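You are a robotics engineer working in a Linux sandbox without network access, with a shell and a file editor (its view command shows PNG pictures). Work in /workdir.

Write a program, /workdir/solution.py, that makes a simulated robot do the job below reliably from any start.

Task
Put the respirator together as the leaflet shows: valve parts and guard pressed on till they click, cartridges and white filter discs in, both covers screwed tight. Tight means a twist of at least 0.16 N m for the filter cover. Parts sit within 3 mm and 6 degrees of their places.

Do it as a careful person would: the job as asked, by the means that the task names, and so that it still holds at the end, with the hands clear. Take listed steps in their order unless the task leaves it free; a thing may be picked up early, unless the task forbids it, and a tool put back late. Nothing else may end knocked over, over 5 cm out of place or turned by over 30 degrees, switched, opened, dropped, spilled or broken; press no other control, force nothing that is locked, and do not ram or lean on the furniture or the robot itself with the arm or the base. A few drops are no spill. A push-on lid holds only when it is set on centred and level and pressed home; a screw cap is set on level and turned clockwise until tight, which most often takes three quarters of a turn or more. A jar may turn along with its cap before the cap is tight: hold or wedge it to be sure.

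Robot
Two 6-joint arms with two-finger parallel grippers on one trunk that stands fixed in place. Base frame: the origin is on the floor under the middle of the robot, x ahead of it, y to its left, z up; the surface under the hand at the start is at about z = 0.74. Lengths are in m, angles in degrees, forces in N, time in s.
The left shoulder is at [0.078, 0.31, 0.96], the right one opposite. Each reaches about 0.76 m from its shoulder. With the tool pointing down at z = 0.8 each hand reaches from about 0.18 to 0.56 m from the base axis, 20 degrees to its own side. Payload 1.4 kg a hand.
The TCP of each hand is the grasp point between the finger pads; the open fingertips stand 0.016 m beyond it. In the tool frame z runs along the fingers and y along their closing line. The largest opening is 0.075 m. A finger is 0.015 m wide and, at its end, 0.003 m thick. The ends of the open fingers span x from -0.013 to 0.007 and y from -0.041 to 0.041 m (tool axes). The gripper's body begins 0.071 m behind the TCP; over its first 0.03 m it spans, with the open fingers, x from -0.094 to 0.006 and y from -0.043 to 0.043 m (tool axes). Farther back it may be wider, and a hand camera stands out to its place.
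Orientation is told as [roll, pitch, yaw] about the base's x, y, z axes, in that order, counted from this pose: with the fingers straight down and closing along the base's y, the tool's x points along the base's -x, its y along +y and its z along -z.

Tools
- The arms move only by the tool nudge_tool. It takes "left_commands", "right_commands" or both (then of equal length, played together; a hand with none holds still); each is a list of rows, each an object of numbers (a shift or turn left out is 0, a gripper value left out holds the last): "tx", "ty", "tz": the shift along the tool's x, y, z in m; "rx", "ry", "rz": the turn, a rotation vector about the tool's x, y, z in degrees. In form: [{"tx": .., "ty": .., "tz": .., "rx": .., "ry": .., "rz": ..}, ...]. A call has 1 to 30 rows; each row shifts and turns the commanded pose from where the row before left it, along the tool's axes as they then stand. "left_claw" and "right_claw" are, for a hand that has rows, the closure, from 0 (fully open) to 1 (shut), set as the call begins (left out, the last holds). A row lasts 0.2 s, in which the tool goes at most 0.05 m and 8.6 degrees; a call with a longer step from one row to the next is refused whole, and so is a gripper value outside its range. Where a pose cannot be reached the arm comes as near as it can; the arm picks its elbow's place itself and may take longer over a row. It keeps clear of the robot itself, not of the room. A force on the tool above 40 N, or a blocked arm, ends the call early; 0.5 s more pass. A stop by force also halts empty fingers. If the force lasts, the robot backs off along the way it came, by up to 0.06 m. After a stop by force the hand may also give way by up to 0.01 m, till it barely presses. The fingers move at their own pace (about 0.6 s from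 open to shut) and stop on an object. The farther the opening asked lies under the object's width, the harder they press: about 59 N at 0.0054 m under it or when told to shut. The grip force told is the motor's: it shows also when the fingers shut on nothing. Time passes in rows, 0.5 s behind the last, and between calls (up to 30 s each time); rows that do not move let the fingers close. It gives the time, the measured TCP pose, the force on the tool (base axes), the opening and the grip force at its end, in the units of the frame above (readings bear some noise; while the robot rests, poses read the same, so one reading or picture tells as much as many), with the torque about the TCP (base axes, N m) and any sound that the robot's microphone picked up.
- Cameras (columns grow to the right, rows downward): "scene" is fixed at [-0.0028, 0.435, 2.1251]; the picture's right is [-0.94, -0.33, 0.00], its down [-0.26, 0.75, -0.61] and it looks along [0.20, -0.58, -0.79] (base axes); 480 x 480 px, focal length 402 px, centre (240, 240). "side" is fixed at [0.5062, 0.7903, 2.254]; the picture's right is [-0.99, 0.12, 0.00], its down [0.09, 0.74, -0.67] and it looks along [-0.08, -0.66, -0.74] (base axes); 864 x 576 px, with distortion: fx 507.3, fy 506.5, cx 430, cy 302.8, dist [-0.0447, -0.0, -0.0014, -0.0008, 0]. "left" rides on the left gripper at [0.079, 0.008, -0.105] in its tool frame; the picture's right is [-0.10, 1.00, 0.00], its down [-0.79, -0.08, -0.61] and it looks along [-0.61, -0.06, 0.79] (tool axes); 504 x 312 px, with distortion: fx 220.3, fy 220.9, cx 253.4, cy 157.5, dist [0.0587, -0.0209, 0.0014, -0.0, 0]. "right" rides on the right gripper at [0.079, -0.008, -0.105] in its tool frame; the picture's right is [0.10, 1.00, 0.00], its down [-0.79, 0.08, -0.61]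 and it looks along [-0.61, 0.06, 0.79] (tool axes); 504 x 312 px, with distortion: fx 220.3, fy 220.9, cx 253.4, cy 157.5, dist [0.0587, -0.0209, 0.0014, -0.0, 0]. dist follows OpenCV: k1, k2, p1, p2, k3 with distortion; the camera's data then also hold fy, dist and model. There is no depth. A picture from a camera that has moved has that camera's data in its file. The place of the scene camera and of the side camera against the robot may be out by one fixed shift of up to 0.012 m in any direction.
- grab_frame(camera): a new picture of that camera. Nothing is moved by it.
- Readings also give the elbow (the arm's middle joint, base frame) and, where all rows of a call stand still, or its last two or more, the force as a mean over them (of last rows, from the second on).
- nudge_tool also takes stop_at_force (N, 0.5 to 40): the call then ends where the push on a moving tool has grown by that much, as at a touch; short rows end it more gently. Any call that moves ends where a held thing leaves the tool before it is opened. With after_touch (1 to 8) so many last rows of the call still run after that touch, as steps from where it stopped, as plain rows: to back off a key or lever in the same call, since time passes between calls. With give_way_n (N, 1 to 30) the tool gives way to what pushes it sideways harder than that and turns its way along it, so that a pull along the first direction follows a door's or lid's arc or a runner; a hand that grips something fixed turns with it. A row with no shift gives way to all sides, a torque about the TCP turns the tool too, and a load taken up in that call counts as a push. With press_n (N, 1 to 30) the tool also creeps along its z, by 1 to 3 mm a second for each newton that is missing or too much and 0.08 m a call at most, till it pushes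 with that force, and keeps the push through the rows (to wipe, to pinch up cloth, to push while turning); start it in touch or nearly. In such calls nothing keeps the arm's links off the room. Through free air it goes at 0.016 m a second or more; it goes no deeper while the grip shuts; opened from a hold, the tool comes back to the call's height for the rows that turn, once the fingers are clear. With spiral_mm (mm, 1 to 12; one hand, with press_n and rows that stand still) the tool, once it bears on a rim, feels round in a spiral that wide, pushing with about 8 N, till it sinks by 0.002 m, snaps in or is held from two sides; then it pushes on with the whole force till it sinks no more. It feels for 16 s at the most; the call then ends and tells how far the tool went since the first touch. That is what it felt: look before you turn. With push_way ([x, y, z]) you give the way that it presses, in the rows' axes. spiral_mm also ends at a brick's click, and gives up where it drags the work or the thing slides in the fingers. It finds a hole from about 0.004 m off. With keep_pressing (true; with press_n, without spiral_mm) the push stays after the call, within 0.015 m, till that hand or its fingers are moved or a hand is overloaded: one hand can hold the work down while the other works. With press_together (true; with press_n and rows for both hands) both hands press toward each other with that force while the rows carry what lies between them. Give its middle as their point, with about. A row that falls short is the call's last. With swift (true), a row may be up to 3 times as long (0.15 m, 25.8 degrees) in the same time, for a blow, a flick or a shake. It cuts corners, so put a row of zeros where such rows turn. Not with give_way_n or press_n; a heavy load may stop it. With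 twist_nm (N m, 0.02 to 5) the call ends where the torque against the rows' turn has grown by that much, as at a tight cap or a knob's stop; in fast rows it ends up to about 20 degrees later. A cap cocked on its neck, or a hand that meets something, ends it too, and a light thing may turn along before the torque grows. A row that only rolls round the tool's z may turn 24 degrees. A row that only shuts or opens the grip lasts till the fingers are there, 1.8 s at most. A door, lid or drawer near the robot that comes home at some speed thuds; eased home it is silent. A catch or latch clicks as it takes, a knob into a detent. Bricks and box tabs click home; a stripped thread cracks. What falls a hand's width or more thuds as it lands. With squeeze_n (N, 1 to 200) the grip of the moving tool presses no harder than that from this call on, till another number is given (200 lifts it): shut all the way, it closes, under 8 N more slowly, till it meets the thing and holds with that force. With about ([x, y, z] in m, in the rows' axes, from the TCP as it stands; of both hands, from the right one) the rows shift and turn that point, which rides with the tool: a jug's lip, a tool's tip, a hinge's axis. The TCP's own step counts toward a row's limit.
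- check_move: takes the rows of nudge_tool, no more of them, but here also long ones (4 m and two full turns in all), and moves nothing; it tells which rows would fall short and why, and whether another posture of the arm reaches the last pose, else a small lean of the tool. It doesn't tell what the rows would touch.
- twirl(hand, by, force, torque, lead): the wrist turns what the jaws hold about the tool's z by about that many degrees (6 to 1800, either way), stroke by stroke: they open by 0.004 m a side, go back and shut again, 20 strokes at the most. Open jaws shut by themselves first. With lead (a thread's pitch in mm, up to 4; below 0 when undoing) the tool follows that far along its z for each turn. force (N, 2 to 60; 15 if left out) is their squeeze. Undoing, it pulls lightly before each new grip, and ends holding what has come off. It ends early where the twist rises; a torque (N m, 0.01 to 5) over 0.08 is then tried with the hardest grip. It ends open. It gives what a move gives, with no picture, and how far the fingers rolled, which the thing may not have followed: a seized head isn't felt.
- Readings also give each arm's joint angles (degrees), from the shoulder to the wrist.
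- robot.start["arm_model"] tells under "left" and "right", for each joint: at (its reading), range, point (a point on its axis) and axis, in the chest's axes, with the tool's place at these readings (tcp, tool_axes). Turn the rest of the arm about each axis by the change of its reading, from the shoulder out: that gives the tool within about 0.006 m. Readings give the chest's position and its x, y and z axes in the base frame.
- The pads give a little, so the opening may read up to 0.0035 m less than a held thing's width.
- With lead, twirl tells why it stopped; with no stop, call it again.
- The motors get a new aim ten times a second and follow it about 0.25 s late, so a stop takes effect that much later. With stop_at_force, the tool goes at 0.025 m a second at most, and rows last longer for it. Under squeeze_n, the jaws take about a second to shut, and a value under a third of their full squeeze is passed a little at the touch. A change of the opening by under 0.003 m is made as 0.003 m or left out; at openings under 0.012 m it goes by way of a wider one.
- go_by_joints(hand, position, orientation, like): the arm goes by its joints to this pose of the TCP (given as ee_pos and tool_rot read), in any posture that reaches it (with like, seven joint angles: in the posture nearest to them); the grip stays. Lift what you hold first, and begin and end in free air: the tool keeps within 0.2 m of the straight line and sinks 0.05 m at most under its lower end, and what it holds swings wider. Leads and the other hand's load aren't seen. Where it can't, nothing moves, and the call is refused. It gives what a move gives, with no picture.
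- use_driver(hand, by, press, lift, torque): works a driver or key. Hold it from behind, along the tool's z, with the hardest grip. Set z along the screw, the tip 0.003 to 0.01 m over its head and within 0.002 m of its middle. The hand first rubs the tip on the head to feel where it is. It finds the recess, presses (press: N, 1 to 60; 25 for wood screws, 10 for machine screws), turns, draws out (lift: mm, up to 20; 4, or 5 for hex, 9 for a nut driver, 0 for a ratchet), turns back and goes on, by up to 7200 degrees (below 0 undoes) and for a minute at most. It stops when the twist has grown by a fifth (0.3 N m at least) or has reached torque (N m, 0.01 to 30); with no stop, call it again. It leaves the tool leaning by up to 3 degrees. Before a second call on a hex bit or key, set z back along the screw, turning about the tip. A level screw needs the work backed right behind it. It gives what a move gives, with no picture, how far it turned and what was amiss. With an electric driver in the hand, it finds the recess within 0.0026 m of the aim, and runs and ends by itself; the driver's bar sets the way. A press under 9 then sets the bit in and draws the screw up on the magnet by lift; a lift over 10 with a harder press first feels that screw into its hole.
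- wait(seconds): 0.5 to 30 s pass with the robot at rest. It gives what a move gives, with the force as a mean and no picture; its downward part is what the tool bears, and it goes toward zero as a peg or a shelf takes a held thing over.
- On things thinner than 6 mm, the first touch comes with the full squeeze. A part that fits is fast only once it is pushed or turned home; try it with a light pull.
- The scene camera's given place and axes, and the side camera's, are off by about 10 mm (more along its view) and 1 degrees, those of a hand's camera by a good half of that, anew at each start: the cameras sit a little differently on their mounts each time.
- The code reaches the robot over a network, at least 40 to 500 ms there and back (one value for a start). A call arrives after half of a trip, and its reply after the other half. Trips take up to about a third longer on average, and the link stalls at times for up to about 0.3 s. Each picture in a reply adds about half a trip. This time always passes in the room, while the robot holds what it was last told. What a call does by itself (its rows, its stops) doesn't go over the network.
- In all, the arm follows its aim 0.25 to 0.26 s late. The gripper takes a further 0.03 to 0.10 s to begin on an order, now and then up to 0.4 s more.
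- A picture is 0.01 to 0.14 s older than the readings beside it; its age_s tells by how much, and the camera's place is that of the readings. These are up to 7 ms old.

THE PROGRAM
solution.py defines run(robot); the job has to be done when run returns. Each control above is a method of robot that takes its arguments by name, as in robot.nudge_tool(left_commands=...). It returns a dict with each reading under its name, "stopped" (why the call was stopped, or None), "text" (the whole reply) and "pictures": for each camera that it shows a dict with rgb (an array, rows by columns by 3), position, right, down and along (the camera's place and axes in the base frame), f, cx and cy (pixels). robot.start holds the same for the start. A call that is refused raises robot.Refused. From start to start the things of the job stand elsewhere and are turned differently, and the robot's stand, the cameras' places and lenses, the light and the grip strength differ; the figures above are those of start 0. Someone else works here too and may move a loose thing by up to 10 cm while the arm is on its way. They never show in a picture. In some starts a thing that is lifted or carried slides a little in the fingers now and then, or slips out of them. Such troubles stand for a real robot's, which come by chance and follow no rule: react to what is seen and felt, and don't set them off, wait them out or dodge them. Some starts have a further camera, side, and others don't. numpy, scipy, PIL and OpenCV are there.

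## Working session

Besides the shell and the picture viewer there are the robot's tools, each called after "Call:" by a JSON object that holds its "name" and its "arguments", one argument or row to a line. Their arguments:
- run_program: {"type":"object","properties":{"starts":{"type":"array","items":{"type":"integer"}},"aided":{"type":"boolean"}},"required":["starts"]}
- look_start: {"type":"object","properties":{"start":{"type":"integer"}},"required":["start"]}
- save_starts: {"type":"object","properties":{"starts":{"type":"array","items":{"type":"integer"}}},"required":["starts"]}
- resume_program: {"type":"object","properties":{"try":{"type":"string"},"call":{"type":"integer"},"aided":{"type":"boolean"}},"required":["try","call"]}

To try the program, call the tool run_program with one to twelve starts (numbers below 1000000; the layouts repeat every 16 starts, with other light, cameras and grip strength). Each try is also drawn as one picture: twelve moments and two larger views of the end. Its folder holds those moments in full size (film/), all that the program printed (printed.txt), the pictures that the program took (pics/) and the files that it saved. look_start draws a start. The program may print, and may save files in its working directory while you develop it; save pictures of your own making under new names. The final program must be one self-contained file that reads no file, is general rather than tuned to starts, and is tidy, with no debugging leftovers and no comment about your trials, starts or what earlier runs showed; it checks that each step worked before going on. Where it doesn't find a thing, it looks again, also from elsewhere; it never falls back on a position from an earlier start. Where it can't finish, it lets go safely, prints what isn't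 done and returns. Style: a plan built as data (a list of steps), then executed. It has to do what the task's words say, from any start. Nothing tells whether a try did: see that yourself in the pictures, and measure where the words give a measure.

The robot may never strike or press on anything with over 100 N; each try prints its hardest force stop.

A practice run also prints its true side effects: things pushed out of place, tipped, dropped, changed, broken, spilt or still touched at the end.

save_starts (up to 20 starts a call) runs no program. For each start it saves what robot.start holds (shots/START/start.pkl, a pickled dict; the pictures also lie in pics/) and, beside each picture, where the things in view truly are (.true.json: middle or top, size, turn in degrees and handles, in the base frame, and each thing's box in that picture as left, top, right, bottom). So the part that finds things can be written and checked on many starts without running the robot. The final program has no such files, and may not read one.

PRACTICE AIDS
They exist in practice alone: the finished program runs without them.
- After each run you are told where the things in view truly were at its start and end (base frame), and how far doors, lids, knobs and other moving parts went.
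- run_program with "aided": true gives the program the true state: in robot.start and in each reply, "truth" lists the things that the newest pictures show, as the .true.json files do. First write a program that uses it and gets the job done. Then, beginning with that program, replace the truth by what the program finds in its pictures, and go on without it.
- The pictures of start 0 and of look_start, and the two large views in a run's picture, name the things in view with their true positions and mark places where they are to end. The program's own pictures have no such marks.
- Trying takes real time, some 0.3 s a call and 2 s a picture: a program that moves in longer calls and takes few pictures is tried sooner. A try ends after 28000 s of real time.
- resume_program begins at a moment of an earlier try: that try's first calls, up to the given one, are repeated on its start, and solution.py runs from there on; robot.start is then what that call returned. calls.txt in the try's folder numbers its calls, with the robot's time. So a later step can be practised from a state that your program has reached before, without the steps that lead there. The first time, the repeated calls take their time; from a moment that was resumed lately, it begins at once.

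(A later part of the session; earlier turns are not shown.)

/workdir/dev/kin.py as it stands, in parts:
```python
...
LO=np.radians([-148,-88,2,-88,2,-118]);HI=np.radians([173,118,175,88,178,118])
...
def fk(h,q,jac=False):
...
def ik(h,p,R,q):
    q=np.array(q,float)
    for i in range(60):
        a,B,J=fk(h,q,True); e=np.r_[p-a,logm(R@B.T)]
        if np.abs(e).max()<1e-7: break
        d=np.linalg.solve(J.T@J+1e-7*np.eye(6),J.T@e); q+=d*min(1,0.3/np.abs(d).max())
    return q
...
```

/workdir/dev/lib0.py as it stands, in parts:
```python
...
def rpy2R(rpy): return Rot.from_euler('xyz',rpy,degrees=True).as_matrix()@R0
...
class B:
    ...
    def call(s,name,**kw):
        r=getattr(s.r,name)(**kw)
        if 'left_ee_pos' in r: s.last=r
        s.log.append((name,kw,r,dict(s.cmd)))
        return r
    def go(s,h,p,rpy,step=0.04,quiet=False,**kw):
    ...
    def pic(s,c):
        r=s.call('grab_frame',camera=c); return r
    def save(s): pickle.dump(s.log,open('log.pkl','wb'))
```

View /workdir/dev/a.png

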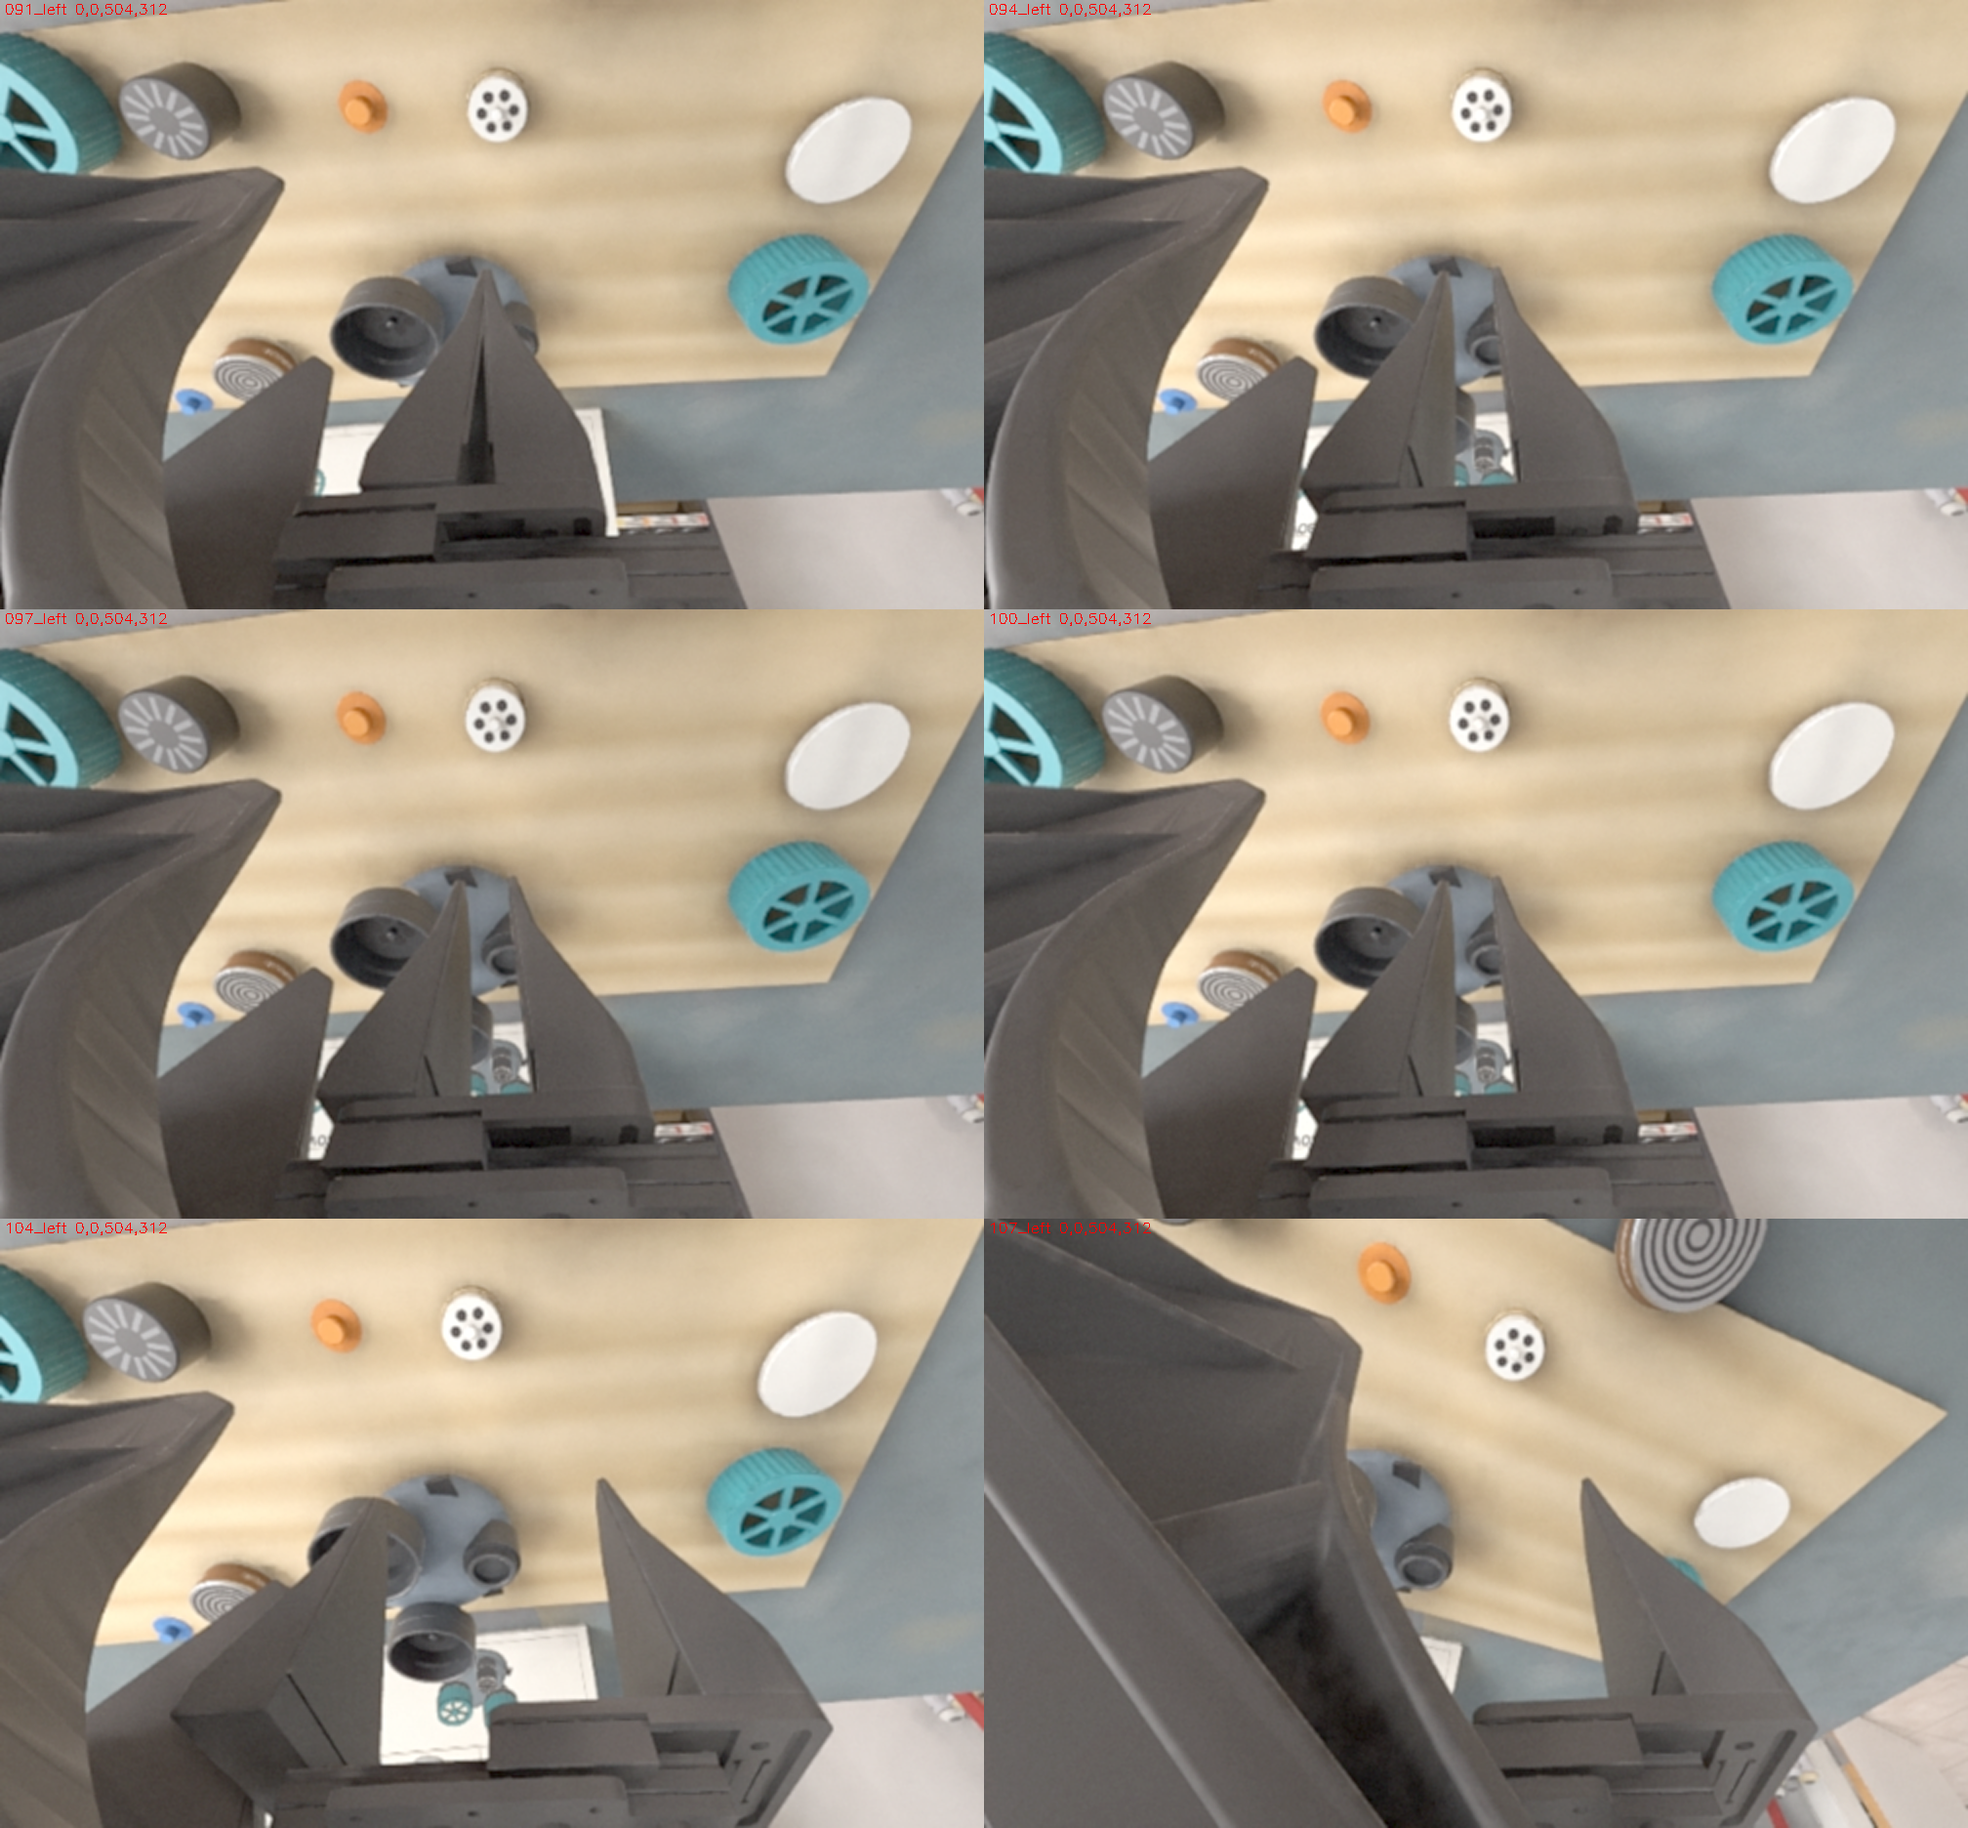

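```bash
cd /workdir && rm -f dev/ba1.pkl && cat dev/kin.py dev/lib0.py > solution.py && cat >> solution.py <<'EOF'
def run(robot):
    b=B(robot)
    b.go('left',[0.24,0.42,0.98],[0,0,0]); b.go('right',[0.24,-0.42,0.98],[0,0,0])
    for h,s in (('right',-1),('left',1)):
        col=[(0.24,0.94,0),(0.33,0.94,0),(0.39,0.94,10),(0.46,0.93,16),(0.52,0.93,22)]
        for (x,z,t),yaw in zip(col,(0,15,-15,10,-10)):
            b.go(h,[x,s*0.31,z],[0,-t,s*yaw]); b.pic(h)
        for (x,z,t),yaw in zip(col[::-1],(-20,-5,-30,0,-15)):
            b.go(h,[x-0.01,s*0.09,z],[0,-t-(6 if x>0.45 else 0),s*yaw]); b.pic(h)
        b.go(h,[0.36,s*0.22,0.88],[0,22,0])
        for c in (0,0.25,0.5,0.75,1.0):
            b.call('nudge_tool',**{h+'_commands':[{}]*4,h+'_claw':c}); b.pic(h); print(c,b.last[h+'_gripper_width'])
        b.go(h,[0.24,s*0.42,0.98],[0,0,0],**{h+'_claw':0})
    b.save()
EOF
python3 - <<'EOF'
import sys; sys.path.insert(0,'dev')
from kin import *; from lib0 import rpy2R
np.set_printoptions(precision=0,suppress=True)
for h,s in (('right',-1),('left',1)):
    q=np.radians([0,10,95,70,90,0])
    col=[(0.24,0.94,0),(0.33,0.94,0),(0.39,0.94,10),(0.46,0.93,16),(0.52,0.93,22)]
    L=[([x,s*0.31,z],[0,-t,s*yaw]) for (x,z,t),yaw in zip(col,(0,15,-15,10,-10))]+[([x-0.01,s*0.09,z],[0,-t-(6 if x>0.45 else 0),s*yaw]) for (x,z,t),yaw in zip(col[::-1],(-20,-5,-30,0,-15))]+[([0.36,s*0.22,0.88],[0,22,0]),([0.30,s*0.22,0.86],[0,18,0])]
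    for p,r in L:
        q=ik(h,np.array(p),rpy2R(r),q); print(p,r,np.degrees(q),(q>LO).all() and (q<HI).all(), np.linalg.norm(fk(h,q)[0]-p)<1e-4)
EOF
```

```text
[0.24, -0.31, 0.94] [0, 0, 0] [ -3. -10. 123.  67.  90.  -3.] True True
[0.33, -0.31, 0.94] [0, 0, -15] [ -4.  10. 103.  67.  90.  11.] True True
[0.39, -0.31, 0.94] [0, -10, 15] [ -1.  13.  98.  59.  87. -16.] True True
[0.46, -0.31, 0.93] [0, -16, -10] [-1. 24. 87. 54. 92.  8.] True True
[0.52, -0.31, 0.93] [0, -22, 10] [ -2.  32.  75.  51.  86. -11.] True True
[0.51, -0.09, 0.93] [0, -28, 20] [25. 35. 72. 45. 93.  5.] True True
[0.45, -0.09, 0.93] [0, -22, 5] [29. 29. 80. 51. 99. 23.] True True
[0.38, -0.09, 0.94] [0, -10, 30] [33. 25. 82. 63. 91.  3.] True True
[0.32, -0.09, 0.94] [0, 0, 0] [35. 22. 87. 71. 90. 35.] True True
[0.22999999999999998, -0.09, 0.94] [0, 0, 15] [ 46.   8. 105.  67.  90.  31.] True True
[0.36, -0.22, 0.88] [0, 22, 0] [11. 42. 78. 82. 86. 10.] True True
[0.3, -0.22, 0.86] [0, 18, 0] [ 13.  28. 104.  66.  86.  13.] True True
[0.24, 0.31, 0.94] [0, 0, 0] [ -3. -10. 123.  67.  90.  -3.] True True
[0.33, 0.31, 0.94] [0, 0, 15] [ -4.  10. 103.  67.  90.  11.] True True
[0.39, 0.31, 0.94] [0, -10, -15] [ -1.  13.  98.  59.  87. -16.] True True
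[0.46, 0.31, 0.93] [0, -16, 10] [-1. 24. 87. 54. 92.  8.] True True
[0.52, 0.31, 0.93] [0, -22, -10] [ -2.  32.  75.  51.  86. -11.] True True
[0.51, 0.09, 0.93] [0, -28, -20] [25. 35. 72. 45. 93.  5.] True True
[0.45, 0.09, 0.93] [0, -22, -5] [29. 29. 80. 51. 99. 23.] True True
[0.38, 0.09, 0.94] [0, -10, -30] [33. 25. 82. 63. 91.  3.] True True
[0.32, 0.09, 0.94] [0, 0, 0] [35. 22. 87. 71. 90. 35.] True True
[0.22999999999999998, 0.09, 0.94] [0, 0, -15] [ 46.   8. 105.  67.  90.  31.] True True
[0.36, 0.22, 0.88] [0, 22, 0] [11. 42. 78. 82. 86. 10.] True True
[0.3, 0.22, 0.86] [0, 18, 0] [ 13.  28. 104.  66.  86.  13.] True True
```

```bash
cd /workdir && sed -i 's/b.go(h,\[0.36,s\*0.22,0.88\],\[0,22,0\])/b.go(h,[0.33,s*0.2,0.89],[0,15,0])/' solution.py && tail -8 solution.py
```

```text
            b.go(h,[x,s*0.31,z],[0,-t,s*yaw]); b.pic(h)
        for (x,z,t),yaw in zip(col[::-1],(-20,-5,-30,0,-15)):
            b.go(h,[x-0.01,s*0.09,z],[0,-t-(6 if x>0.45 else 0),s*yaw]); b.pic(h)
        b.go(h,[0.33,s*0.2,0.89],[0,15,0])
        for c in (0,0.25,0.5,0.75,1.0):
            b.call('nudge_tool',**{h+'_commands':[{}]*4,h+'_claw':c}); b.pic(h); print(c,b.last[h+'_gripper_width'])
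        b.go(h,[0.24,s*0.42,0.98],[0,0,0],**{h+'_claw':0})
    b.save()
```

Call:
{"name": "run_program", "arguments": {
  "starts": [0,1,2,3,4,5,6,7,8,9,10,11],
  "aided": true
}}

```text
start 0: the program ran to its end; ended at 62 s after 66 calls; force stops 0; side effects: none; picture: runs/009_start0/film.png
truly, at the start (base frame, m): respirator facepiece middle [0.518, -0.086, 0.787], turned -74.0 degrees; filter cartridge middle [0.483, 0.104, 0.761], turned 92.0 degrees; white filter disc middle [0.404, 0.205, 0.758], turned -86.0 degrees; filter cartridge middle [0.478, -0.238, 0.761], turned 108.0 degrees; white filter disc middle [0.439, -0.324, 0.758], turned -86.0 degrees; valve seat middle [0.37, -0.017, 0.76], turned -7.0 degrees; orange valve disc middle [0.396, -0.067, 0.754], turned 139.0 degrees; valve guard middle [0.37, -0.134, 0.765], turned -101.0 degrees; blue valve disc middle [0.551, 0.184, 0.754], turned 152.0 degrees; filter cover middle [0.531, 0.277, 0.765], turned 25.0 degrees; blue valve disc middle [0.34, -0.271, 0.754], turned 131.0 degrees; filter cover middle [0.595, -0.289, 0.765], turned -137.0 degrees; respirator board middle [0.471, -0.056, 0.748], turned -86.0 degrees
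truly, at the end (base frame, m): respirator facepiece middle [0.518, -0.086, 0.787], turned -74.0 degrees; filter cartridge middle [0.483, 0.104, 0.761], turned 92.0 degrees; white filter disc middle [0.404, 0.205, 0.758], turned -86.0 degrees; filter cartridge middle [0.478, -0.238, 0.761], turned 108.0 degrees; white filter disc middle [0.439, -0.324, 0.758], turned -86.0 degrees; valve seat middle [0.37, -0.017, 0.76], turned -7.0 degrees; orange valve disc middle [0.396, -0.067, 0.754], turned 139.0 degrees; valve guard middle [0.37, -0.134, 0.765], turned -101.0 degrees; blue valve disc middle [0.551, 0.184, 0.754], turned 152.0 degrees; filter cover middle [0.531, 0.277, 0.765], turned 25.0 degrees; blue valve disc middle [0.34, -0.271, 0.754], turned 131.0 degrees; filter cover middle [0.595, -0.289, 0.765], turned -137.0 degrees
r [-1.4  0.9  0.3] [0.  0.1 0.7] [-5.7, 0.1, -2.2] None 6.1
go right [ 0.39 -0.31  0.94] [  0. -10.  15.] err [-4.5 -1.8  0.4] [-0.2  0.6 -0.7] [0.5, -0.1, 0.4] None 7.9
go right [ 0.46 -0.31  0.93] [ -0. -16. -10.] err [-4.3  1.9  1.4] [0.3 0.3 0.4] [-7.4, -0.5, -2.5] None 9.6
go right [ 0.52 -0.31  0.93] [  0. -22.  10.] err [-6.3  0.6  1.2] [-0.4  0.4 -0.1] [-8.3, 1.2, -2.2] None 11.1
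go right [ 0.51 -0.09  0.93] [  0. -28.  20.] err [-4.2 -3.9  1. ] [0.3 0.2 0. ] [-2.1, -2.3, 0.7] None 13.1
go right [ 0.45 -0.09  0.93] [  0. -22.   5.] err [ 3.6  0.  -3. ] [ 0.1 -0.1  0.3] [5.2, 2.6, 1.1] None 14.6
go right [ 0.38 -0.09  0.94] [  0. -10.  30.] err [ 3.2  0.6 -2.5] [-0.3 -0.1 -1.1] [3.3, 1.5, -0.4] None 16.4
go right [ 0.32 -0.09  0.94] [0. 0. 0.] err [ 4.3 -0.6 -3.6] [-0.1 -0.3  0.4] [5.9, 2.9, 0.5] None 18.1
go right [ 0.23 -0.09  0.94] [ 0.  0. 15.] err [ 2.   0.2 -1.3] [-0.3  0.2 -0.6] [4.5, 4.8, 1.0] None 19.8
go right [ 0.33 -0.2   0.89] [ 0. 15.  0.] err [-1.6 -0.6  0.3] [-0.4 -0.7  0.2] [-6.3, -1.2, -0.4] None 21.5
0 0.075
0.25 0.0559
0.5 0.038
0.75 0.0191
1.0 0.0
go right [ 0.24 -0.42  0.98] [0. 0. 0.] err [-1.8  2.6 -3.2] [0. 1. 0.] [0.1, 0.7, -1.9] None 32.8
go left [0.24 0.31 0.94] [0. 0. 0.] err [ 1.3 -0.1 -0.2] [-0.2  0.3  0. ] [4.8, 1.0, 2.9] None 34.1
go left [0.33 0.31 0.94] [ 0.  0. 15.] err [-2.8 -2.4 -0.7] [-0.2  0.  -0.8] [-5.0, -0.8, -0.8] None 35.6
go left [0.39 0.31 0.94] [ -0. -10. -15.] err [-5.3  1.2  0.8] [0.1 0.8 0.7] [-5.4, -0.3, -2.6] None 37.3
go left [0.46 0.31 0.93] [  0. -16.  10.] err [-5.9 -1.2  0.3] [-0.5  0.6 -0.4] [-7.7, -1.1, -1.7] None 39.0
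go left [0.52 0.31 0.93] [ -0. -22. -10.] err [-4.8 -0.9  1. ] [0.2 0.3 0.5] [-9.1, -1.1, -3.3] None 40.6
go left [0.51 0.09 0.93] [  0. -28. -20.] err [-5.9  2.8 -0.2] [ 0.   0.5 -0.1] [-6.9, 3.5, -2.9] None 42.7
go left [0.45 0.09 0.93] [ -0. -22.  -5.] err [ 2.2 -1.8 -3.6] [-0.5 -0.1 -0.4] [-0.2, 0.4, -0.9] None 44.1
go left [0.38 0.09 0.94] [  0. -10. -30.] err [ 4.1 -1.5 -4.1] [ 0.4 -0.2  0.6] [4.8, -3.6, 0.4] None 45.8
go left [0.32 0.09 0.94] [0. 0. 0.] err [ 4.2  0.  -2.9] [ 0.5 -0.3 -0.5] [2.0, -0.7, -0.8] None 47.5
go left [0.23 0.09 0.94] [  0.   0. -15.] err [ 1.6 -0.1 -0.7] [0.5 0.3 0.6] [4.9, -4.1, 2.3] None 49.0
go left [0.33 0.2  0.89] [ 0. 15.  0.] err [ 2.5 -1.5  2.8] [ 0.4 -0.9  0.1] [-7.7, 1.3, -0.5] None 50.7
0 0.075
0.25 0.0559
0.5 0.038
0.75 0.0191
1.0 0.0
go left [0.24 0.42 0.98] [0. 0. 0.] err [-1.5  0.  -6.4] [0.  1.3 0.2] [0.9, 0.7, -2.7] None 62.0

start 1: the program ran to its end; ended at 96 s after 66 calls; force stops 0; side effects: none; picture: runs/009_start1/film.png
truly, at the start (base frame, m): respirator facepiece middle [0.472, -0.148, 0.787], turned -88.0 degrees; filter cartridge middle [0.262, -0.056, 0.759], turned 175.0 degrees; white filter disc middle [0.364, 0.114, 0.758], turned -88.0 degrees; filter cartridge middle [0.265, -0.252, 0.759], turned 141.0 degrees; white filter disc middle [0.383, -0.416, 0.758], turned -88.0 degrees; valve seat middle [0.337, -0.051, 0.76], turned -16.0 degrees; orange valve disc middle [0.323, -0.153, 0.754], turned -88.0 degrees; valve guard middle [0.346, -0.217, 0.765], turned 89.0 degrees; blue valve disc middle [0.574, -0.023, 0.752], turned 136.0 degrees; filter cover middle [0.5, 0.193, 0.763], turned 21.0 degrees; blue valve disc middle [0.277, -0.356, 0.753], turned -142.0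 degrees; filter cover middle [0.592, -0.428, 0.763], turned -96.0 degrees; respirator board middle [0.423, -0.15, 0.748], turned -88.0 degrees; respirator leaflet middle [0.707, -0.15, 0.873], turned -90.0 degrees
truly, at the end (base frame, m): respirator facepiece middle [0.472, -0.148, 0.787], turned -88.0 degrees; filter cartridge middle [0.262, -0.056, 0.759], turned 175.0 degrees; white filter disc middle [0.364, 0.114, 0.758], turned -88.0 degrees; filter cartridge middle [0.265, -0.252, 0.759], turned 141.0 degrees; white filter disc middle [0.383, -0.416, 0.758], turned -88.0 degrees; valve seat middle [0.337, -0.051, 0.76], turned -16.0 degrees; orange valve disc middle [0.323, -0.153, 0.754], turned -88.0 degrees; valve guard middle [0.346, -0.217, 0.765], turned 89.0 degrees; blue valve disc middle [0.574, -0.023, 0.752], turned 136.0 degrees; filter cover middle [0.5, 0.193, 0.763], turned 21.0 degrees; blue valve disc middle [0.277, -0.356, 0.753], turned -142.0 degrees; filter cover middle [0.592, -0.428, 0.763], turned -96.0 degrees; respirator board middle [0.423, -0.15, 0.748], turned -88.0 degrees
3.1 -0.1] [0.  0.  0.8] [-5.3, 1.2, -1.9] None 9.4
go right [ 0.39 -0.31  0.94] [  0. -10.  15.] err [-5.2 -0.1 -0.2] [-0.1  0.5 -0.6] [-6.8, -0.7, -2.4] None 12.1
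go right [ 0.46 -0.31  0.93] [ -0. -16. -10.] err [-6.4  2.3  1.8] [0.4 0.5 0.3] [-1.2, 0.5, -0.1] None 14.9
go right [ 0.52 -0.31  0.93] [  0. -22.  10.] err [-4.7  1.4  2.6] [-0.2  0.3 -0.3] [-2.3, 0.7, -1.1] None 17.4
go right [ 0.51 -0.09  0.93] [  0. -28.  20.] err [-2.8 -3.8  0.1] [0.  0.5 0.1] [-7.6, -4.3, -3.1] None 20.6
go right [ 0.45 -0.09  0.93] [  0. -22.   5.] err [ 3.5  1.7 -2.7] [ 0.2 -0.1  0.2] [1.0, -1.5, -0.2] None 23.3
go right [ 0.38 -0.09  0.94] [  0. -10.  30.] err [ 3.2 -1.4 -3.9] [-0.5  0.3 -0.8] [-0.5, 0.2, -0.5] None 26.0
go right [ 0.32 -0.09  0.94] [0. 0. 0.] err [ 3.7 -0.3 -4.9] [-0.4 -0.1  0.1] [3.7, 2.5, 1.0] None 28.8
go right [ 0.23 -0.09  0.94] [ 0.  0. 15.] err [ 1.6 -0.6 -2.1] [-0.3  0.3 -0.7] [4.8, 4.3, 1.8] None 31.2
go right [ 0.33 -0.2   0.89] [ 0. 15.  0.] err [ 2.5  1.6 -1.3] [-0.3 -0.8  0.1] [-3.4, -0.9, -0.6] None 33.9
0 0.0751
0.25 0.056
0.5 0.038
0.75 0.0191
1.0 0.0
go right [ 0.24 -0.42  0.98] [0. 0. 0.] err [ 0.6  2.  -7.9] [ 0.1  1.3 -0.2] [1.8, 0.7, -2.2] None 50.8
go left [0.24 0.31 0.94] [0. 0. 0.] err [ 0.8 -0.8  4.5] [ 0.   0.4 -0.1] [3.7, 0.8, 1.4] None 52.5
go left [0.33 0.31 0.94] [ 0.  0. 15.] err [-2.2 -3.7  2.5] [ 0.  -0.3 -0.8] [-3.2, -0.5, -1.7] None 55.1
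go left [0.39 0.31 0.94] [ -0. -10. -15.] err [-4.3  1.2  0.6] [0.3 0.5 0.7] [-7.4, 0.2, -2.7] None 57.9
go left [0.46 0.31 0.93] [  0. -16.  10.] err [-2.4 -3.1  1.5] [-0.3  0.2 -0.7] [-9.0, 0.0, -2.9] None 60.5
go left [0.52 0.31 0.93] [ -0. -22. -10.] err [-4.1 -2.1  2.1] [0.4 0.5 0.1] [-2.3, -0.3, -0.3] None 62.9
go left [0.51 0.09 0.93] [  0. -28. -20.] err [-1.4  2.1  2.8] [-0.4  0.1  0. ] [-6.7, 3.3, -2.4] None 66.0
go left [0.45 0.09 0.93] [ -0. -22.  -5.] err [ 5.7 -3.9 -1.7] [-0.2 -0.2 -0.1] [5.5, -2.5, 0.9] None 68.6
go left [0.38 0.09 0.94] [  0. -10. -30.] err [ 4.6 -0.6 -3.7] [0.4 0.1 0.8] [-1.5, 1.4, -0.9] None 71.2
go left [0.32 0.09 0.94] [0. 0. 0.] err [ 3.4 -0.9 -3.3] [ 0.3 -0.3 -0.2] [6.8, -3.5, 1.7] None 73.8
go left [0.23 0.09 0.94] [  0.   0. -15.] err [ 1.8  0.1 -2.7] [0.5 0.2 0.6] [4.3, -4.5, 2.6] None 76.5
go left [0.33 0.2  0.89] [ 0. 15.  0.] err [-4.1 -0.2  0.9] [ 0.3 -0.8  0.1] [-7.5, 1.2, -1.6] None 79.1
0 0.0751
0.25 0.056
0.5 0.038
0.75 0.0191
1.0 0.0
go left [0.24 0.42 0.98] [0. 0. 0.] err [ 1.  -0.2 -6.5] [0.  0.8 0.1] [-0.1, -1.2, -3.8] None 95.9

start 2: the program ran to its end; ended at 69 s after 66 calls; force stops 0; side effects: none; picture: runs/009_start2/film.png
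truly, at the start (base frame, m): respirator facepiece middle [0.519, -0.15, 0.787], turned -90.0 degrees; filter cartridge middle [0.3, 0.007, 0.758], turned 91.0 degrees; white filter disc middle [0.42, 0.115, 0.758], turned -90.0 degrees; filter cartridge middle [0.469, -0.299, 0.761], turned -60.0 degrees; white filter disc middle [0.42, -0.415, 0.758], turned -90.0 degrees; valve seat middle [0.412, -0.051, 0.759], turned -65.0 degrees; orange valve disc middle [0.382, -0.128, 0.754], turned -32.0 degrees; valve guard middle [0.397, -0.208, 0.765], turned 14.0 degrees; blue valve disc middle [0.308, -0.132, 0.75], turned 64.0 degrees; filter cover middle [0.573, 0.13, 0.765], turned 98.0 degrees; blue valve disc middle [0.62, -0.38, 0.754], turned -85.0 degrees; filter cover middle [0.334, -0.298, 0.765], turned 157.0 degrees; respirator board middle [0.47, -0.15, 0.748], turned -90.0 degrees
truly, at the end (base frame, m): respirator facepiece middle [0.519, -0.15, 0.787], turned -90.0 degrees; filter cartridge middle [0.3, 0.007, 0.758], turned 91.0 degrees; white filter disc middle [0.42, 0.115, 0.758], turned -90.0 degrees; filter cartridge middle [0.469, -0.299, 0.761], turned -60.0 degrees; white filter disc middle [0.42, -0.415, 0.758], turned -90.0 degrees; valve seat middle [0.412, -0.051, 0.759], turned -65.0 degrees; orange valve disc middle [0.382, -0.128, 0.754], turned -32.0 degrees; valve guard middle [0.397, -0.208, 0.765], turned 14.0 degrees; blue valve disc middle [0.308, -0.132, 0.75], turned 64.0 degrees; filter cover middle [0.573, 0.13, 0.765], turned 98.0 degrees; blue valve disc middle [0.62, -0.38, 0.754], turned -85.0 degrees; filter cover middle [0.334, -0.298, 0.765], turned 157.0 degrees; respirator board middle [0.47, -0.15, 0.748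], turned -90.0 degrees
2  1.6] [ 0.1 -0.5  0.7] [-6.0, 0.4, -2.1] None 7.6
go right [ 0.39 -0.31  0.94] [  0. -10.  15.] err [-5.1 -3.7 -0.4] [-0.4  0.7 -0.6] [-5.5, 0.5, -1.9] None 9.5
go right [ 0.46 -0.31  0.93] [ -0. -16. -10.] err [-4.7  0.6  0.9] [0.2 0.3 0.2] [-7.3, -0.6, -2.3] None 11.3
go right [ 0.52 -0.31  0.93] [  0. -22.  10.] err [-2.9 -0.8 -0.8] [-0.4  0.3 -0.2] [-9.6, 1.1, -2.6] None 13.2
go right [ 0.51 -0.09  0.93] [  0. -28.  20.] err [-6.8  0.  -0.1] [0.3 0.3 0.2] [-9.7, -5.4, -2.2] None 15.6
go right [ 0.45 -0.09  0.93] [  0. -22.   5.] err [ 2.5  3.4 -1.8] [ 0.5 -0.2  0. ] [8.8, 3.9, 2.2] None 17.3
go right [ 0.38 -0.09  0.94] [  0. -10.  30.] err [ 3.1 -0.9 -1.8] [-0.1 -0.3 -0.7] [5.7, 4.1, 1.3] None 19.2
go right [ 0.32 -0.09  0.94] [0. 0. 0.] err [ 4.1 -0.9 -1.3] [-0.2 -0.4  0.1] [5.9, 3.4, 0.9] None 21.1
go right [ 0.23 -0.09  0.94] [ 0.  0. 15.] err [-0.3 -3.9  1.6] [-0.3  0.2 -0.8] [3.6, 3.3, 1.0] None 22.7
go right [ 0.33 -0.2   0.89] [ 0. 15.  0.] err [ 1.  -0.1 -0.4] [-0.1 -1.   0. ] [-3.7, -1.2, -0.4] None 24.6
0 0.075
0.25 0.0561
0.5 0.0381
0.75 0.0189
1.0 0.0
go right [ 0.24 -0.42  0.98] [0. 0. 0.] err [-1.7  2.5 -3.8] [-0.1  0.9  0.2] [-2.3, 1.6, -3.0] None 36.9
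go left [0.24 0.31 0.94] [0. 0. 0.] err [ 0.   2.8 -0.4] [ 0.   0.2 -0.2] [3.0, 1.5, 1.4] None 38.2
go left [0.33 0.31 0.94] [ 0.  0. 15.] err [-1.7  0.5 -1.6] [ 0.  -0.1 -0.7] [-6.2, -1.8, -1.8] None 39.9
go left [0.39 0.31 0.94] [ -0. -10. -15.] err [-4.4  4.1 -0.1] [0.2 0.5 0.7] [-1.9, 0.6, -1.7] None 41.7
go left [0.46 0.31 0.93] [  0. -16.  10.] err [-4.6  0.5  0.8] [-0.3  0.3 -0.1] [-7.6, 0.9, -2.4] None 43.6
go left [0.52 0.31 0.93] [ -0. -22. -10.] err [-2.1  1.6  0.9] [0.2 0.1 0.3] [-9.7, -0.8, -2.6] None 45.5
go left [0.51 0.09 0.93] [  0. -28. -20.] err [-4.7  2.9 -0.8] [ 0.   0.4 -0.1] [-8.2, 5.0, -1.9] None 47.7
go left [0.45 0.09 0.93] [ -0. -22.  -5.] err [ 4.9  0.7 -2.5] [-0.1 -0.2 -0.3] [4.8, -2.4, 0.7] None 49.4
go left [0.38 0.09 0.94] [  0. -10. -30.] err [ 6.2  1.1 -4.4] [ 0.3 -0.3  1. ] [7.4, -3.8, 1.8] None 51.2
go left [0.32 0.09 0.94] [0. 0. 0.] err [ 5.2  1.2 -1.5] [ 0.4 -0.3 -0.3] [7.0, -3.8, 1.7] None 53.1
go left [0.23 0.09 0.94] [  0.   0. -15.] err [2.8 1.2 0.9] [0.4 0.3 0.7] [4.0, -2.6, 1.7] None 54.8
go left [0.33 0.2  0.89] [ 0. 15.  0.] err [ 1.5 -0.4  3.3] [ 0.4 -1.  -0.2] [-6.1, 1.6, -0.4] None 56.6
0 0.075
0.25 0.0561
0.5 0.0381
0.75 0.0189
1.0 0.0
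go left [0.24 0.42 0.98] [0. 0. 0.] err [-0.1  0.1 -5.7] [-0.1  1.2  0.1] [1.0, -0.4, -1.1] None 68.9

start 3: the program ran to its end; ended at 55 s after 66 calls; force stops 0; side effects: none; picture: runs/009_start3/film.png
truly, at the start (base frame, m): respirator facepiece middle [0.469, 0.009, 0.787], turned -88.0 degrees; filter cartridge middle [0.579, 0.31, 0.758], turned 158.0 degrees; white filter disc middle [0.363, 0.271, 0.758], turned -88.0 degrees; filter cartridge middle [0.556, -0.144, 0.761], turned 72.0 degrees; white filter disc middle [0.378, -0.259, 0.758], turned -88.0 degrees; valve seat middle [0.341, 0.052, 0.759], turned -92.0 degrees; orange valve disc middle [0.32, 0.004, 0.754], turned -88.0 degrees; valve guard middle [0.358, -0.068, 0.765], turned 113.0 degrees; blue valve disc middle [0.278, 0.198, 0.754], turned -135.0 degrees; filter cover middle [0.341, 0.361, 0.761], turned -94.0 degrees; blue valve disc middle [0.509, -0.261, 0.754], turned -31.0 degrees; filter cover middle [0.258, -0.084, 0.762], turned 79.0 degrees; respirator board middle [0.42, 0.007, 0.748], turned -88.0 degrees
truly, at the end (base frame, m): respirator facepiece middle [0.469, 0.009, 0.787], turned -88.0 degrees; filter cartridge middle [0.579, 0.31, 0.758], turned 158.0 degrees; white filter disc middle [0.363, 0.271, 0.758], turned -88.0 degrees; filter cartridge middle [0.556, -0.144, 0.761], turned 72.0 degrees; white filter disc middle [0.378, -0.259, 0.758], turned -88.0 degrees; valve seat middle [0.341, 0.052, 0.759], turned -92.0 degrees; orange valve disc middle [0.32, 0.004, 0.754], turned -88.0 degrees; valve guard middle [0.358, -0.068, 0.765], turned 113.0 degrees; blue valve disc middle [0.278, 0.198, 0.754], turned -135.0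 degrees; filter cover middle [0.341, 0.361, 0.761], turned -94.0 degrees; blue valve disc middle [0.509, -0.261, 0.754], turned -31.0 degrees; filter cover middle [0.258, -0.084, 0.762], turned 79.0 degrees
rr [-3.4  2.5 -2.2] [0.  0.1 0.6] [-5.3, 0.0, -2.0] None 6.8
go right [ 0.39 -0.31  0.94] [  0. -10.  15.] err [-5.4 -0.2  0.3] [-0.3  0.8 -0.6] [-6.2, 0.2, -2.3] None 8.2
go right [ 0.46 -0.31  0.93] [ -0. -16. -10.] err [-5.8  2.4  1. ] [0.2 0.5 0.6] [-5.5, 0.1, -1.6] None 9.7
go right [ 0.52 -0.31  0.93] [  0. -22.  10.] err [-7.   1.8  1.5] [ 0.1  0.6 -0.3] [-6.7, 0.6, -1.7] None 10.9
go right [ 0.51 -0.09  0.93] [  0. -28.  20.] err [-4.4 -3.6  2.8] [0.  0.4 0.1] [-7.2, -3.6, -2.6] None 12.8
go right [ 0.45 -0.09  0.93] [  0. -22.   5.] err [ 3.2  1.3 -3.2] [ 0.2 -0.   0.2] [7.2, 4.2, 0.4] None 14.0
go right [ 0.38 -0.09  0.94] [  0. -10.  30.] err [ 4.6  0.9 -2.6] [-0.2 -0.3 -0.9] [7.4, 3.8, 1.9] None 15.4
go right [ 0.32 -0.09  0.94] [0. 0. 0.] err [ 4.4 -0.6 -3.8] [-0.3 -0.2  0.1] [5.6, 4.0, 0.3] None 17.1
go right [ 0.23 -0.09  0.94] [ 0.  0. 15.] err [ 1.8  0.6 -0.5] [-0.4  0.3 -0.6] [4.0, 3.8, 2.0] None 18.4
go right [ 0.33 -0.2   0.89] [ 0. 15.  0.] err [-3.7 -0.2 -0.9] [-0.1 -0.8  0. ] [-7.3, -1.9, -1.0] None 19.8
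0 0.0749
0.25 0.0562
0.5 0.0382
0.75 0.0191
1.0 0.0
go right [ 0.24 -0.42  0.98] [0. 0. 0.] err [-1.6  1.5 -3. ] [ 0.   0.7 -0.3] [0.4, 1.3, -2.9] None 29.8
go left [0.24 0.31 0.94] [0. 0. 0.] err [0.6 1.6 0.7] [ 0.   0.1 -0.2] [2.8, 0.7, 1.6] None 31.0
go left [0.33 0.31 0.94] [ 0.  0. 15.] err [-5.8 -1.7 -0.9] [ 0.1  0.5 -0.7] [-1.9, -0.8, -0.3] None 32.2
go left [0.39 0.31 0.94] [ -0. -10. -15.] err [-5.2  2.3  0.1] [0.  0.7 0.7] [-5.2, 0.9, -1.6] None 33.6
go left [0.46 0.31 0.93] [  0. -16.  10.] err [-5.6 -1.5  0.4] [-0.2  0.7 -0.5] [-2.5, 0.9, 0.0] None 35.1
go left [0.52 0.31 0.93] [ -0. -22. -10.] err [-4.3 -1.1 -1.1] [0.1 0.6 0.2] [-8.4, 0.0, -3.0] None 36.4
go left [0.51 0.09 0.93] [  0. -28. -20.] err [-2.2  1.6  4.9] [ 0.   0.  -0.2] [-1.2, 0.6, -0.3] None 38.3
go left [0.45 0.09 0.93] [ -0. -22.  -5.] err [ 3.8 -0.1 -2.5] [-0.3 -0.3 -0.1] [6.2, -2.4, 0.8] None 39.6
go left [0.38 0.09 0.94] [  0. -10. -30.] err [ 4.5  0.6 -3.8] [ 0.4 -0.1  0.6] [6.0, -2.7, 1.9] None 41.1
go left [0.32 0.09 0.94] [0. 0. 0.] err [ 4.6  0.2 -1.3] [ 0.3 -0.2 -0.3] [2.1, 0.2, 0.7] None 42.5
go left [0.23 0.09 0.94] [  0.   0. -15.] err [ 3.  -0.4 -0.1] [0.4 0.1 0.7] [4.7, -3.4, 1.7] None 43.8
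go left [0.33 0.2  0.89] [ 0. 15.  0.] err [-4.  -0.2  0.9] [ 0.3 -0.6 -0.1] [-5.9, 1.1, -1.1] None 45.3
0 0.0749
0.25 0.0562
0.5 0.0382
0.75 0.0191
1.0 0.0
go left [0.24 0.42 0.98] [0. 0. 0.] err [ 0.8  0.5 -4.5] [0.2 0.6 0.1] [3.0, 1.4, 0.6] None 55.4

start 4: the program ran to its end; ended at 65 s after 66 calls; force stops 0; side effects: none; picture: runs/009_start4/film.png
truly, at the start (base frame, m): respirator facepiece middle [0.522, 0.011, 0.787], turned -90.0 degrees; filter cartridge middle [0.532, 0.142, 0.761], turned 20.0 degrees; white filter disc middle [0.424, 0.276, 0.758], turned -90.0 degrees; filter cartridge middle [0.303, -0.173, 0.758], turned -52.0 degrees; white filter disc middle [0.423, -0.254, 0.758], turned -90.0 degrees; valve seat middle [0.379, 0.086, 0.761], turned -90.0 degrees; orange valve disc middle [0.374, 0.034, 0.754], turned -114.0 degrees; valve guard middle [0.402, -0.052, 0.765], turned -147.0 degrees; blue valve disc middle [0.43, 0.129, 0.754], turned 93.0 degrees; filter cover middle [0.551, 0.318, 0.765], turned 161.0 degrees; blue valve disc middle [0.33, -0.265, 0.754], turned -170.0 degrees; filter cover middle [0.532, -0.132, 0.765], turned 65.0 degrees; respirator board middle [0.474, 0.011, 0.748], turned -90.0 degrees
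truly, at the end (base frame, m): respirator facepiece middle [0.522, 0.011, 0.787], turned -90.0 degrees; filter cartridge middle [0.532, 0.142, 0.761], turned 20.0 degrees; white filter disc middle [0.424, 0.276, 0.758], turned -90.0 degrees; filter cartridge middle [0.303, -0.173, 0.758], turned -52.0 degrees; white filter disc middle [0.423, -0.254, 0.758], turned -90.0 degrees; valve seat middle [0.379, 0.086, 0.761], turned -90.0 degrees; orange valve disc middle [0.374, 0.034, 0.754], turned -114.0 degrees; valve guard middle [0.402, -0.052, 0.765], turned -147.0 degrees; blue valve disc middle [0.43, 0.129, 0.754], turned 93.0 degrees; filter cover middle [0.551, 0.318, 0.765], turned 161.0 degrees; blue valve disc middle [0.33, -0.265, 0.754], turned -170.0 degrees; filter cover middle [0.532, -0.132, 0.765], turned 65.0 degrees
.3  2.4] [ 0.1 -0.5  0.7] [-5.7, 0.7, -3.3] None 7.2
go right [ 0.39 -0.31  0.94] [  0. -10.  15.] err [-5.8 -4.   2.7] [-0.4  0.5 -0.6] [-6.5, 0.0, -2.5] None 8.9
go right [ 0.46 -0.31  0.93] [ -0. -16. -10.] err [-4.7 -0.5  3.1] [0.2 0.3 0.4] [-5.3, 0.3, -2.2] None 10.7
go right [ 0.52 -0.31  0.93] [  0. -22.  10.] err [-4.   1.1  2.3] [-0.3  0.3 -0.3] [-1.6, 0.3, 0.2] None 12.3
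go right [ 0.51 -0.09  0.93] [  0. -28.  20.] err [-3.  -2.2  1.7] [0.  0.2 0.1] [-9.7, -3.9, -3.0] None 14.5
go right [ 0.45 -0.09  0.93] [  0. -22.   5.] err [ 3.2  2.1 -5.2] [ 0.1 -0.2  0.3] [5.6, 1.9, 0.7] None 16.1
go right [ 0.38 -0.09  0.94] [  0. -10.  30.] err [ 3.7 -0.5 -3.8] [-0.2 -0.1 -0.8] [6.0, 2.8, 1.0] None 17.8
go right [ 0.32 -0.09  0.94] [0. 0. 0.] err [ 3.1 -1.  -4.2] [-0.2 -0.4  0.3] [6.2, 3.5, 0.7] None 19.6
go right [ 0.23 -0.09  0.94] [ 0.  0. 15.] err [ 1.  -2.3 -1.1] [-0.2  0.2 -0.8] [4.0, 3.9, 1.1] None 21.1
go right [ 0.33 -0.2   0.89] [ 0. 15.  0.] err [-0.1  1.6 -1.3] [-0.3 -1.1  0.1] [-4.8, -1.0, 0.3] None 22.9
0 0.075
0.25 0.0561
0.5 0.0381
0.75 0.0189
1.0 0.0
go right [ 0.24 -0.42  0.98] [0. 0. 0.] err [-4.3  3.1 -3.8] [ 0.   1.3 -0.3] [-0.7, 0.9, -2.7] None 34.5
go left [0.24 0.31 0.94] [0. 0. 0.] err [ 2.2 -3.3  1.6] [0.  0.1 0. ] [3.5, 1.0, 0.6] None 35.8
go left [0.33 0.31 0.94] [ 0.  0. 15.] err [ 0.1 -1.4  3.1] [-0.1 -0.6 -0.6] [-6.2, -0.4, -1.6] None 37.4
go left [0.39 0.31 0.94] [ -0. -10. -15.] err [-3.6  1.9  0.7] [0.3 0.6 0.5] [-4.9, 0.8, -1.7] None 39.2
go left [0.46 0.31 0.93] [  0. -16.  10.] err [-4.2 -1.6  0.5] [-0.2  0.4 -0.3] [-6.7, 0.2, -1.0] None 41.0
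go left [0.52 0.31 0.93] [ -0. -22. -10.] err [-2.9 -0.8  1.4] [ 0.3 -0.   0.5] [-9.3, -0.9, -2.0] None 42.5
go left [0.51 0.09 0.93] [  0. -28. -20.] err [2.9 1.6 2.6] [-0.1  0.   0. ] [-1.4, 1.3, -0.7] None 44.7
go left [0.45 0.09 0.93] [ -0. -22.  -5.] err [ 6.5 -0.7 -2.1] [-0.3  0.1  0.1] [5.5, -2.7, 1.7] None 46.2
go left [0.38 0.09 0.94] [  0. -10. -30.] err [ 5.9  0.6 -3.3] [ 0.5 -0.1  0.6] [7.1, -4.2, 1.4] None 48.0
go left [0.32 0.09 0.94] [0. 0. 0.] err [ 5.1 -0.4 -2.5] [ 0.5 -0.2 -0.2] [-0.1, 0.1, -0.2] None 49.8
go left [0.23 0.09 0.94] [  0.   0. -15.] err [ 1.  -0.8 -1.3] [0.4 0.3 0.6] [4.1, -2.4, 1.3] None 51.3
go left [0.33 0.2  0.89] [ 0. 15.  0.] err [-3.2  0.7 -0.1] [ 0.3 -0.7  0.1] [-6.2, 1.2, -0.7] None 53.3
0 0.075
0.25 0.0561
0.5 0.0381
0.75 0.0189
1.0 0.0
go left [0.24 0.42 0.98] [0. 0. 0.] err [-0.1 -3.1 -8. ] [-0.2  1.1 -0.1] [-0.5, -1.1, -2.6] None 65.0

start 5: the program ran to its end; ended at 74 s after 66 calls; force stops 0; side effects: none; picture: runs/009_start5/film.png
truly, at the start (base frame, m): respirator facepiece middle [0.469, -0.1, 0.787], turned -90.0 degrees; filter cartridge middle [0.512, 0.045, 0.761], turned -99.0 degrees; white filter disc middle [0.37, 0.165, 0.758], turned -90.0 degrees; filter cartridge middle [0.404, -0.454, 0.757], turned -39.0 degrees; white filter disc middle [0.37, -0.365, 0.758], turned -90.0 degrees; valve seat middle [0.352, -0.013, 0.76], turned -100.0 degrees; orange valve disc middle [0.338, -0.093, 0.754], turned -126.0 degrees; valve guard middle [0.305, -0.168, 0.765], turned -12.0 degrees; blue valve disc middle [0.291, 0.141, 0.754], turned 29.0 degrees; filter cover middle [0.484, 0.217, 0.765], turned -124.0 degrees; blue valve disc middle [0.577, -0.139, 0.752], turned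 113.0 degrees; filter cover middle [0.538, -0.343, 0.765], turned -90.0 degrees; respirator board middle [0.42, -0.1, 0.748], turned -90.0 degrees; respirator leaflet middle [0.713, -0.096, 0.873], turned -91.0 degrees
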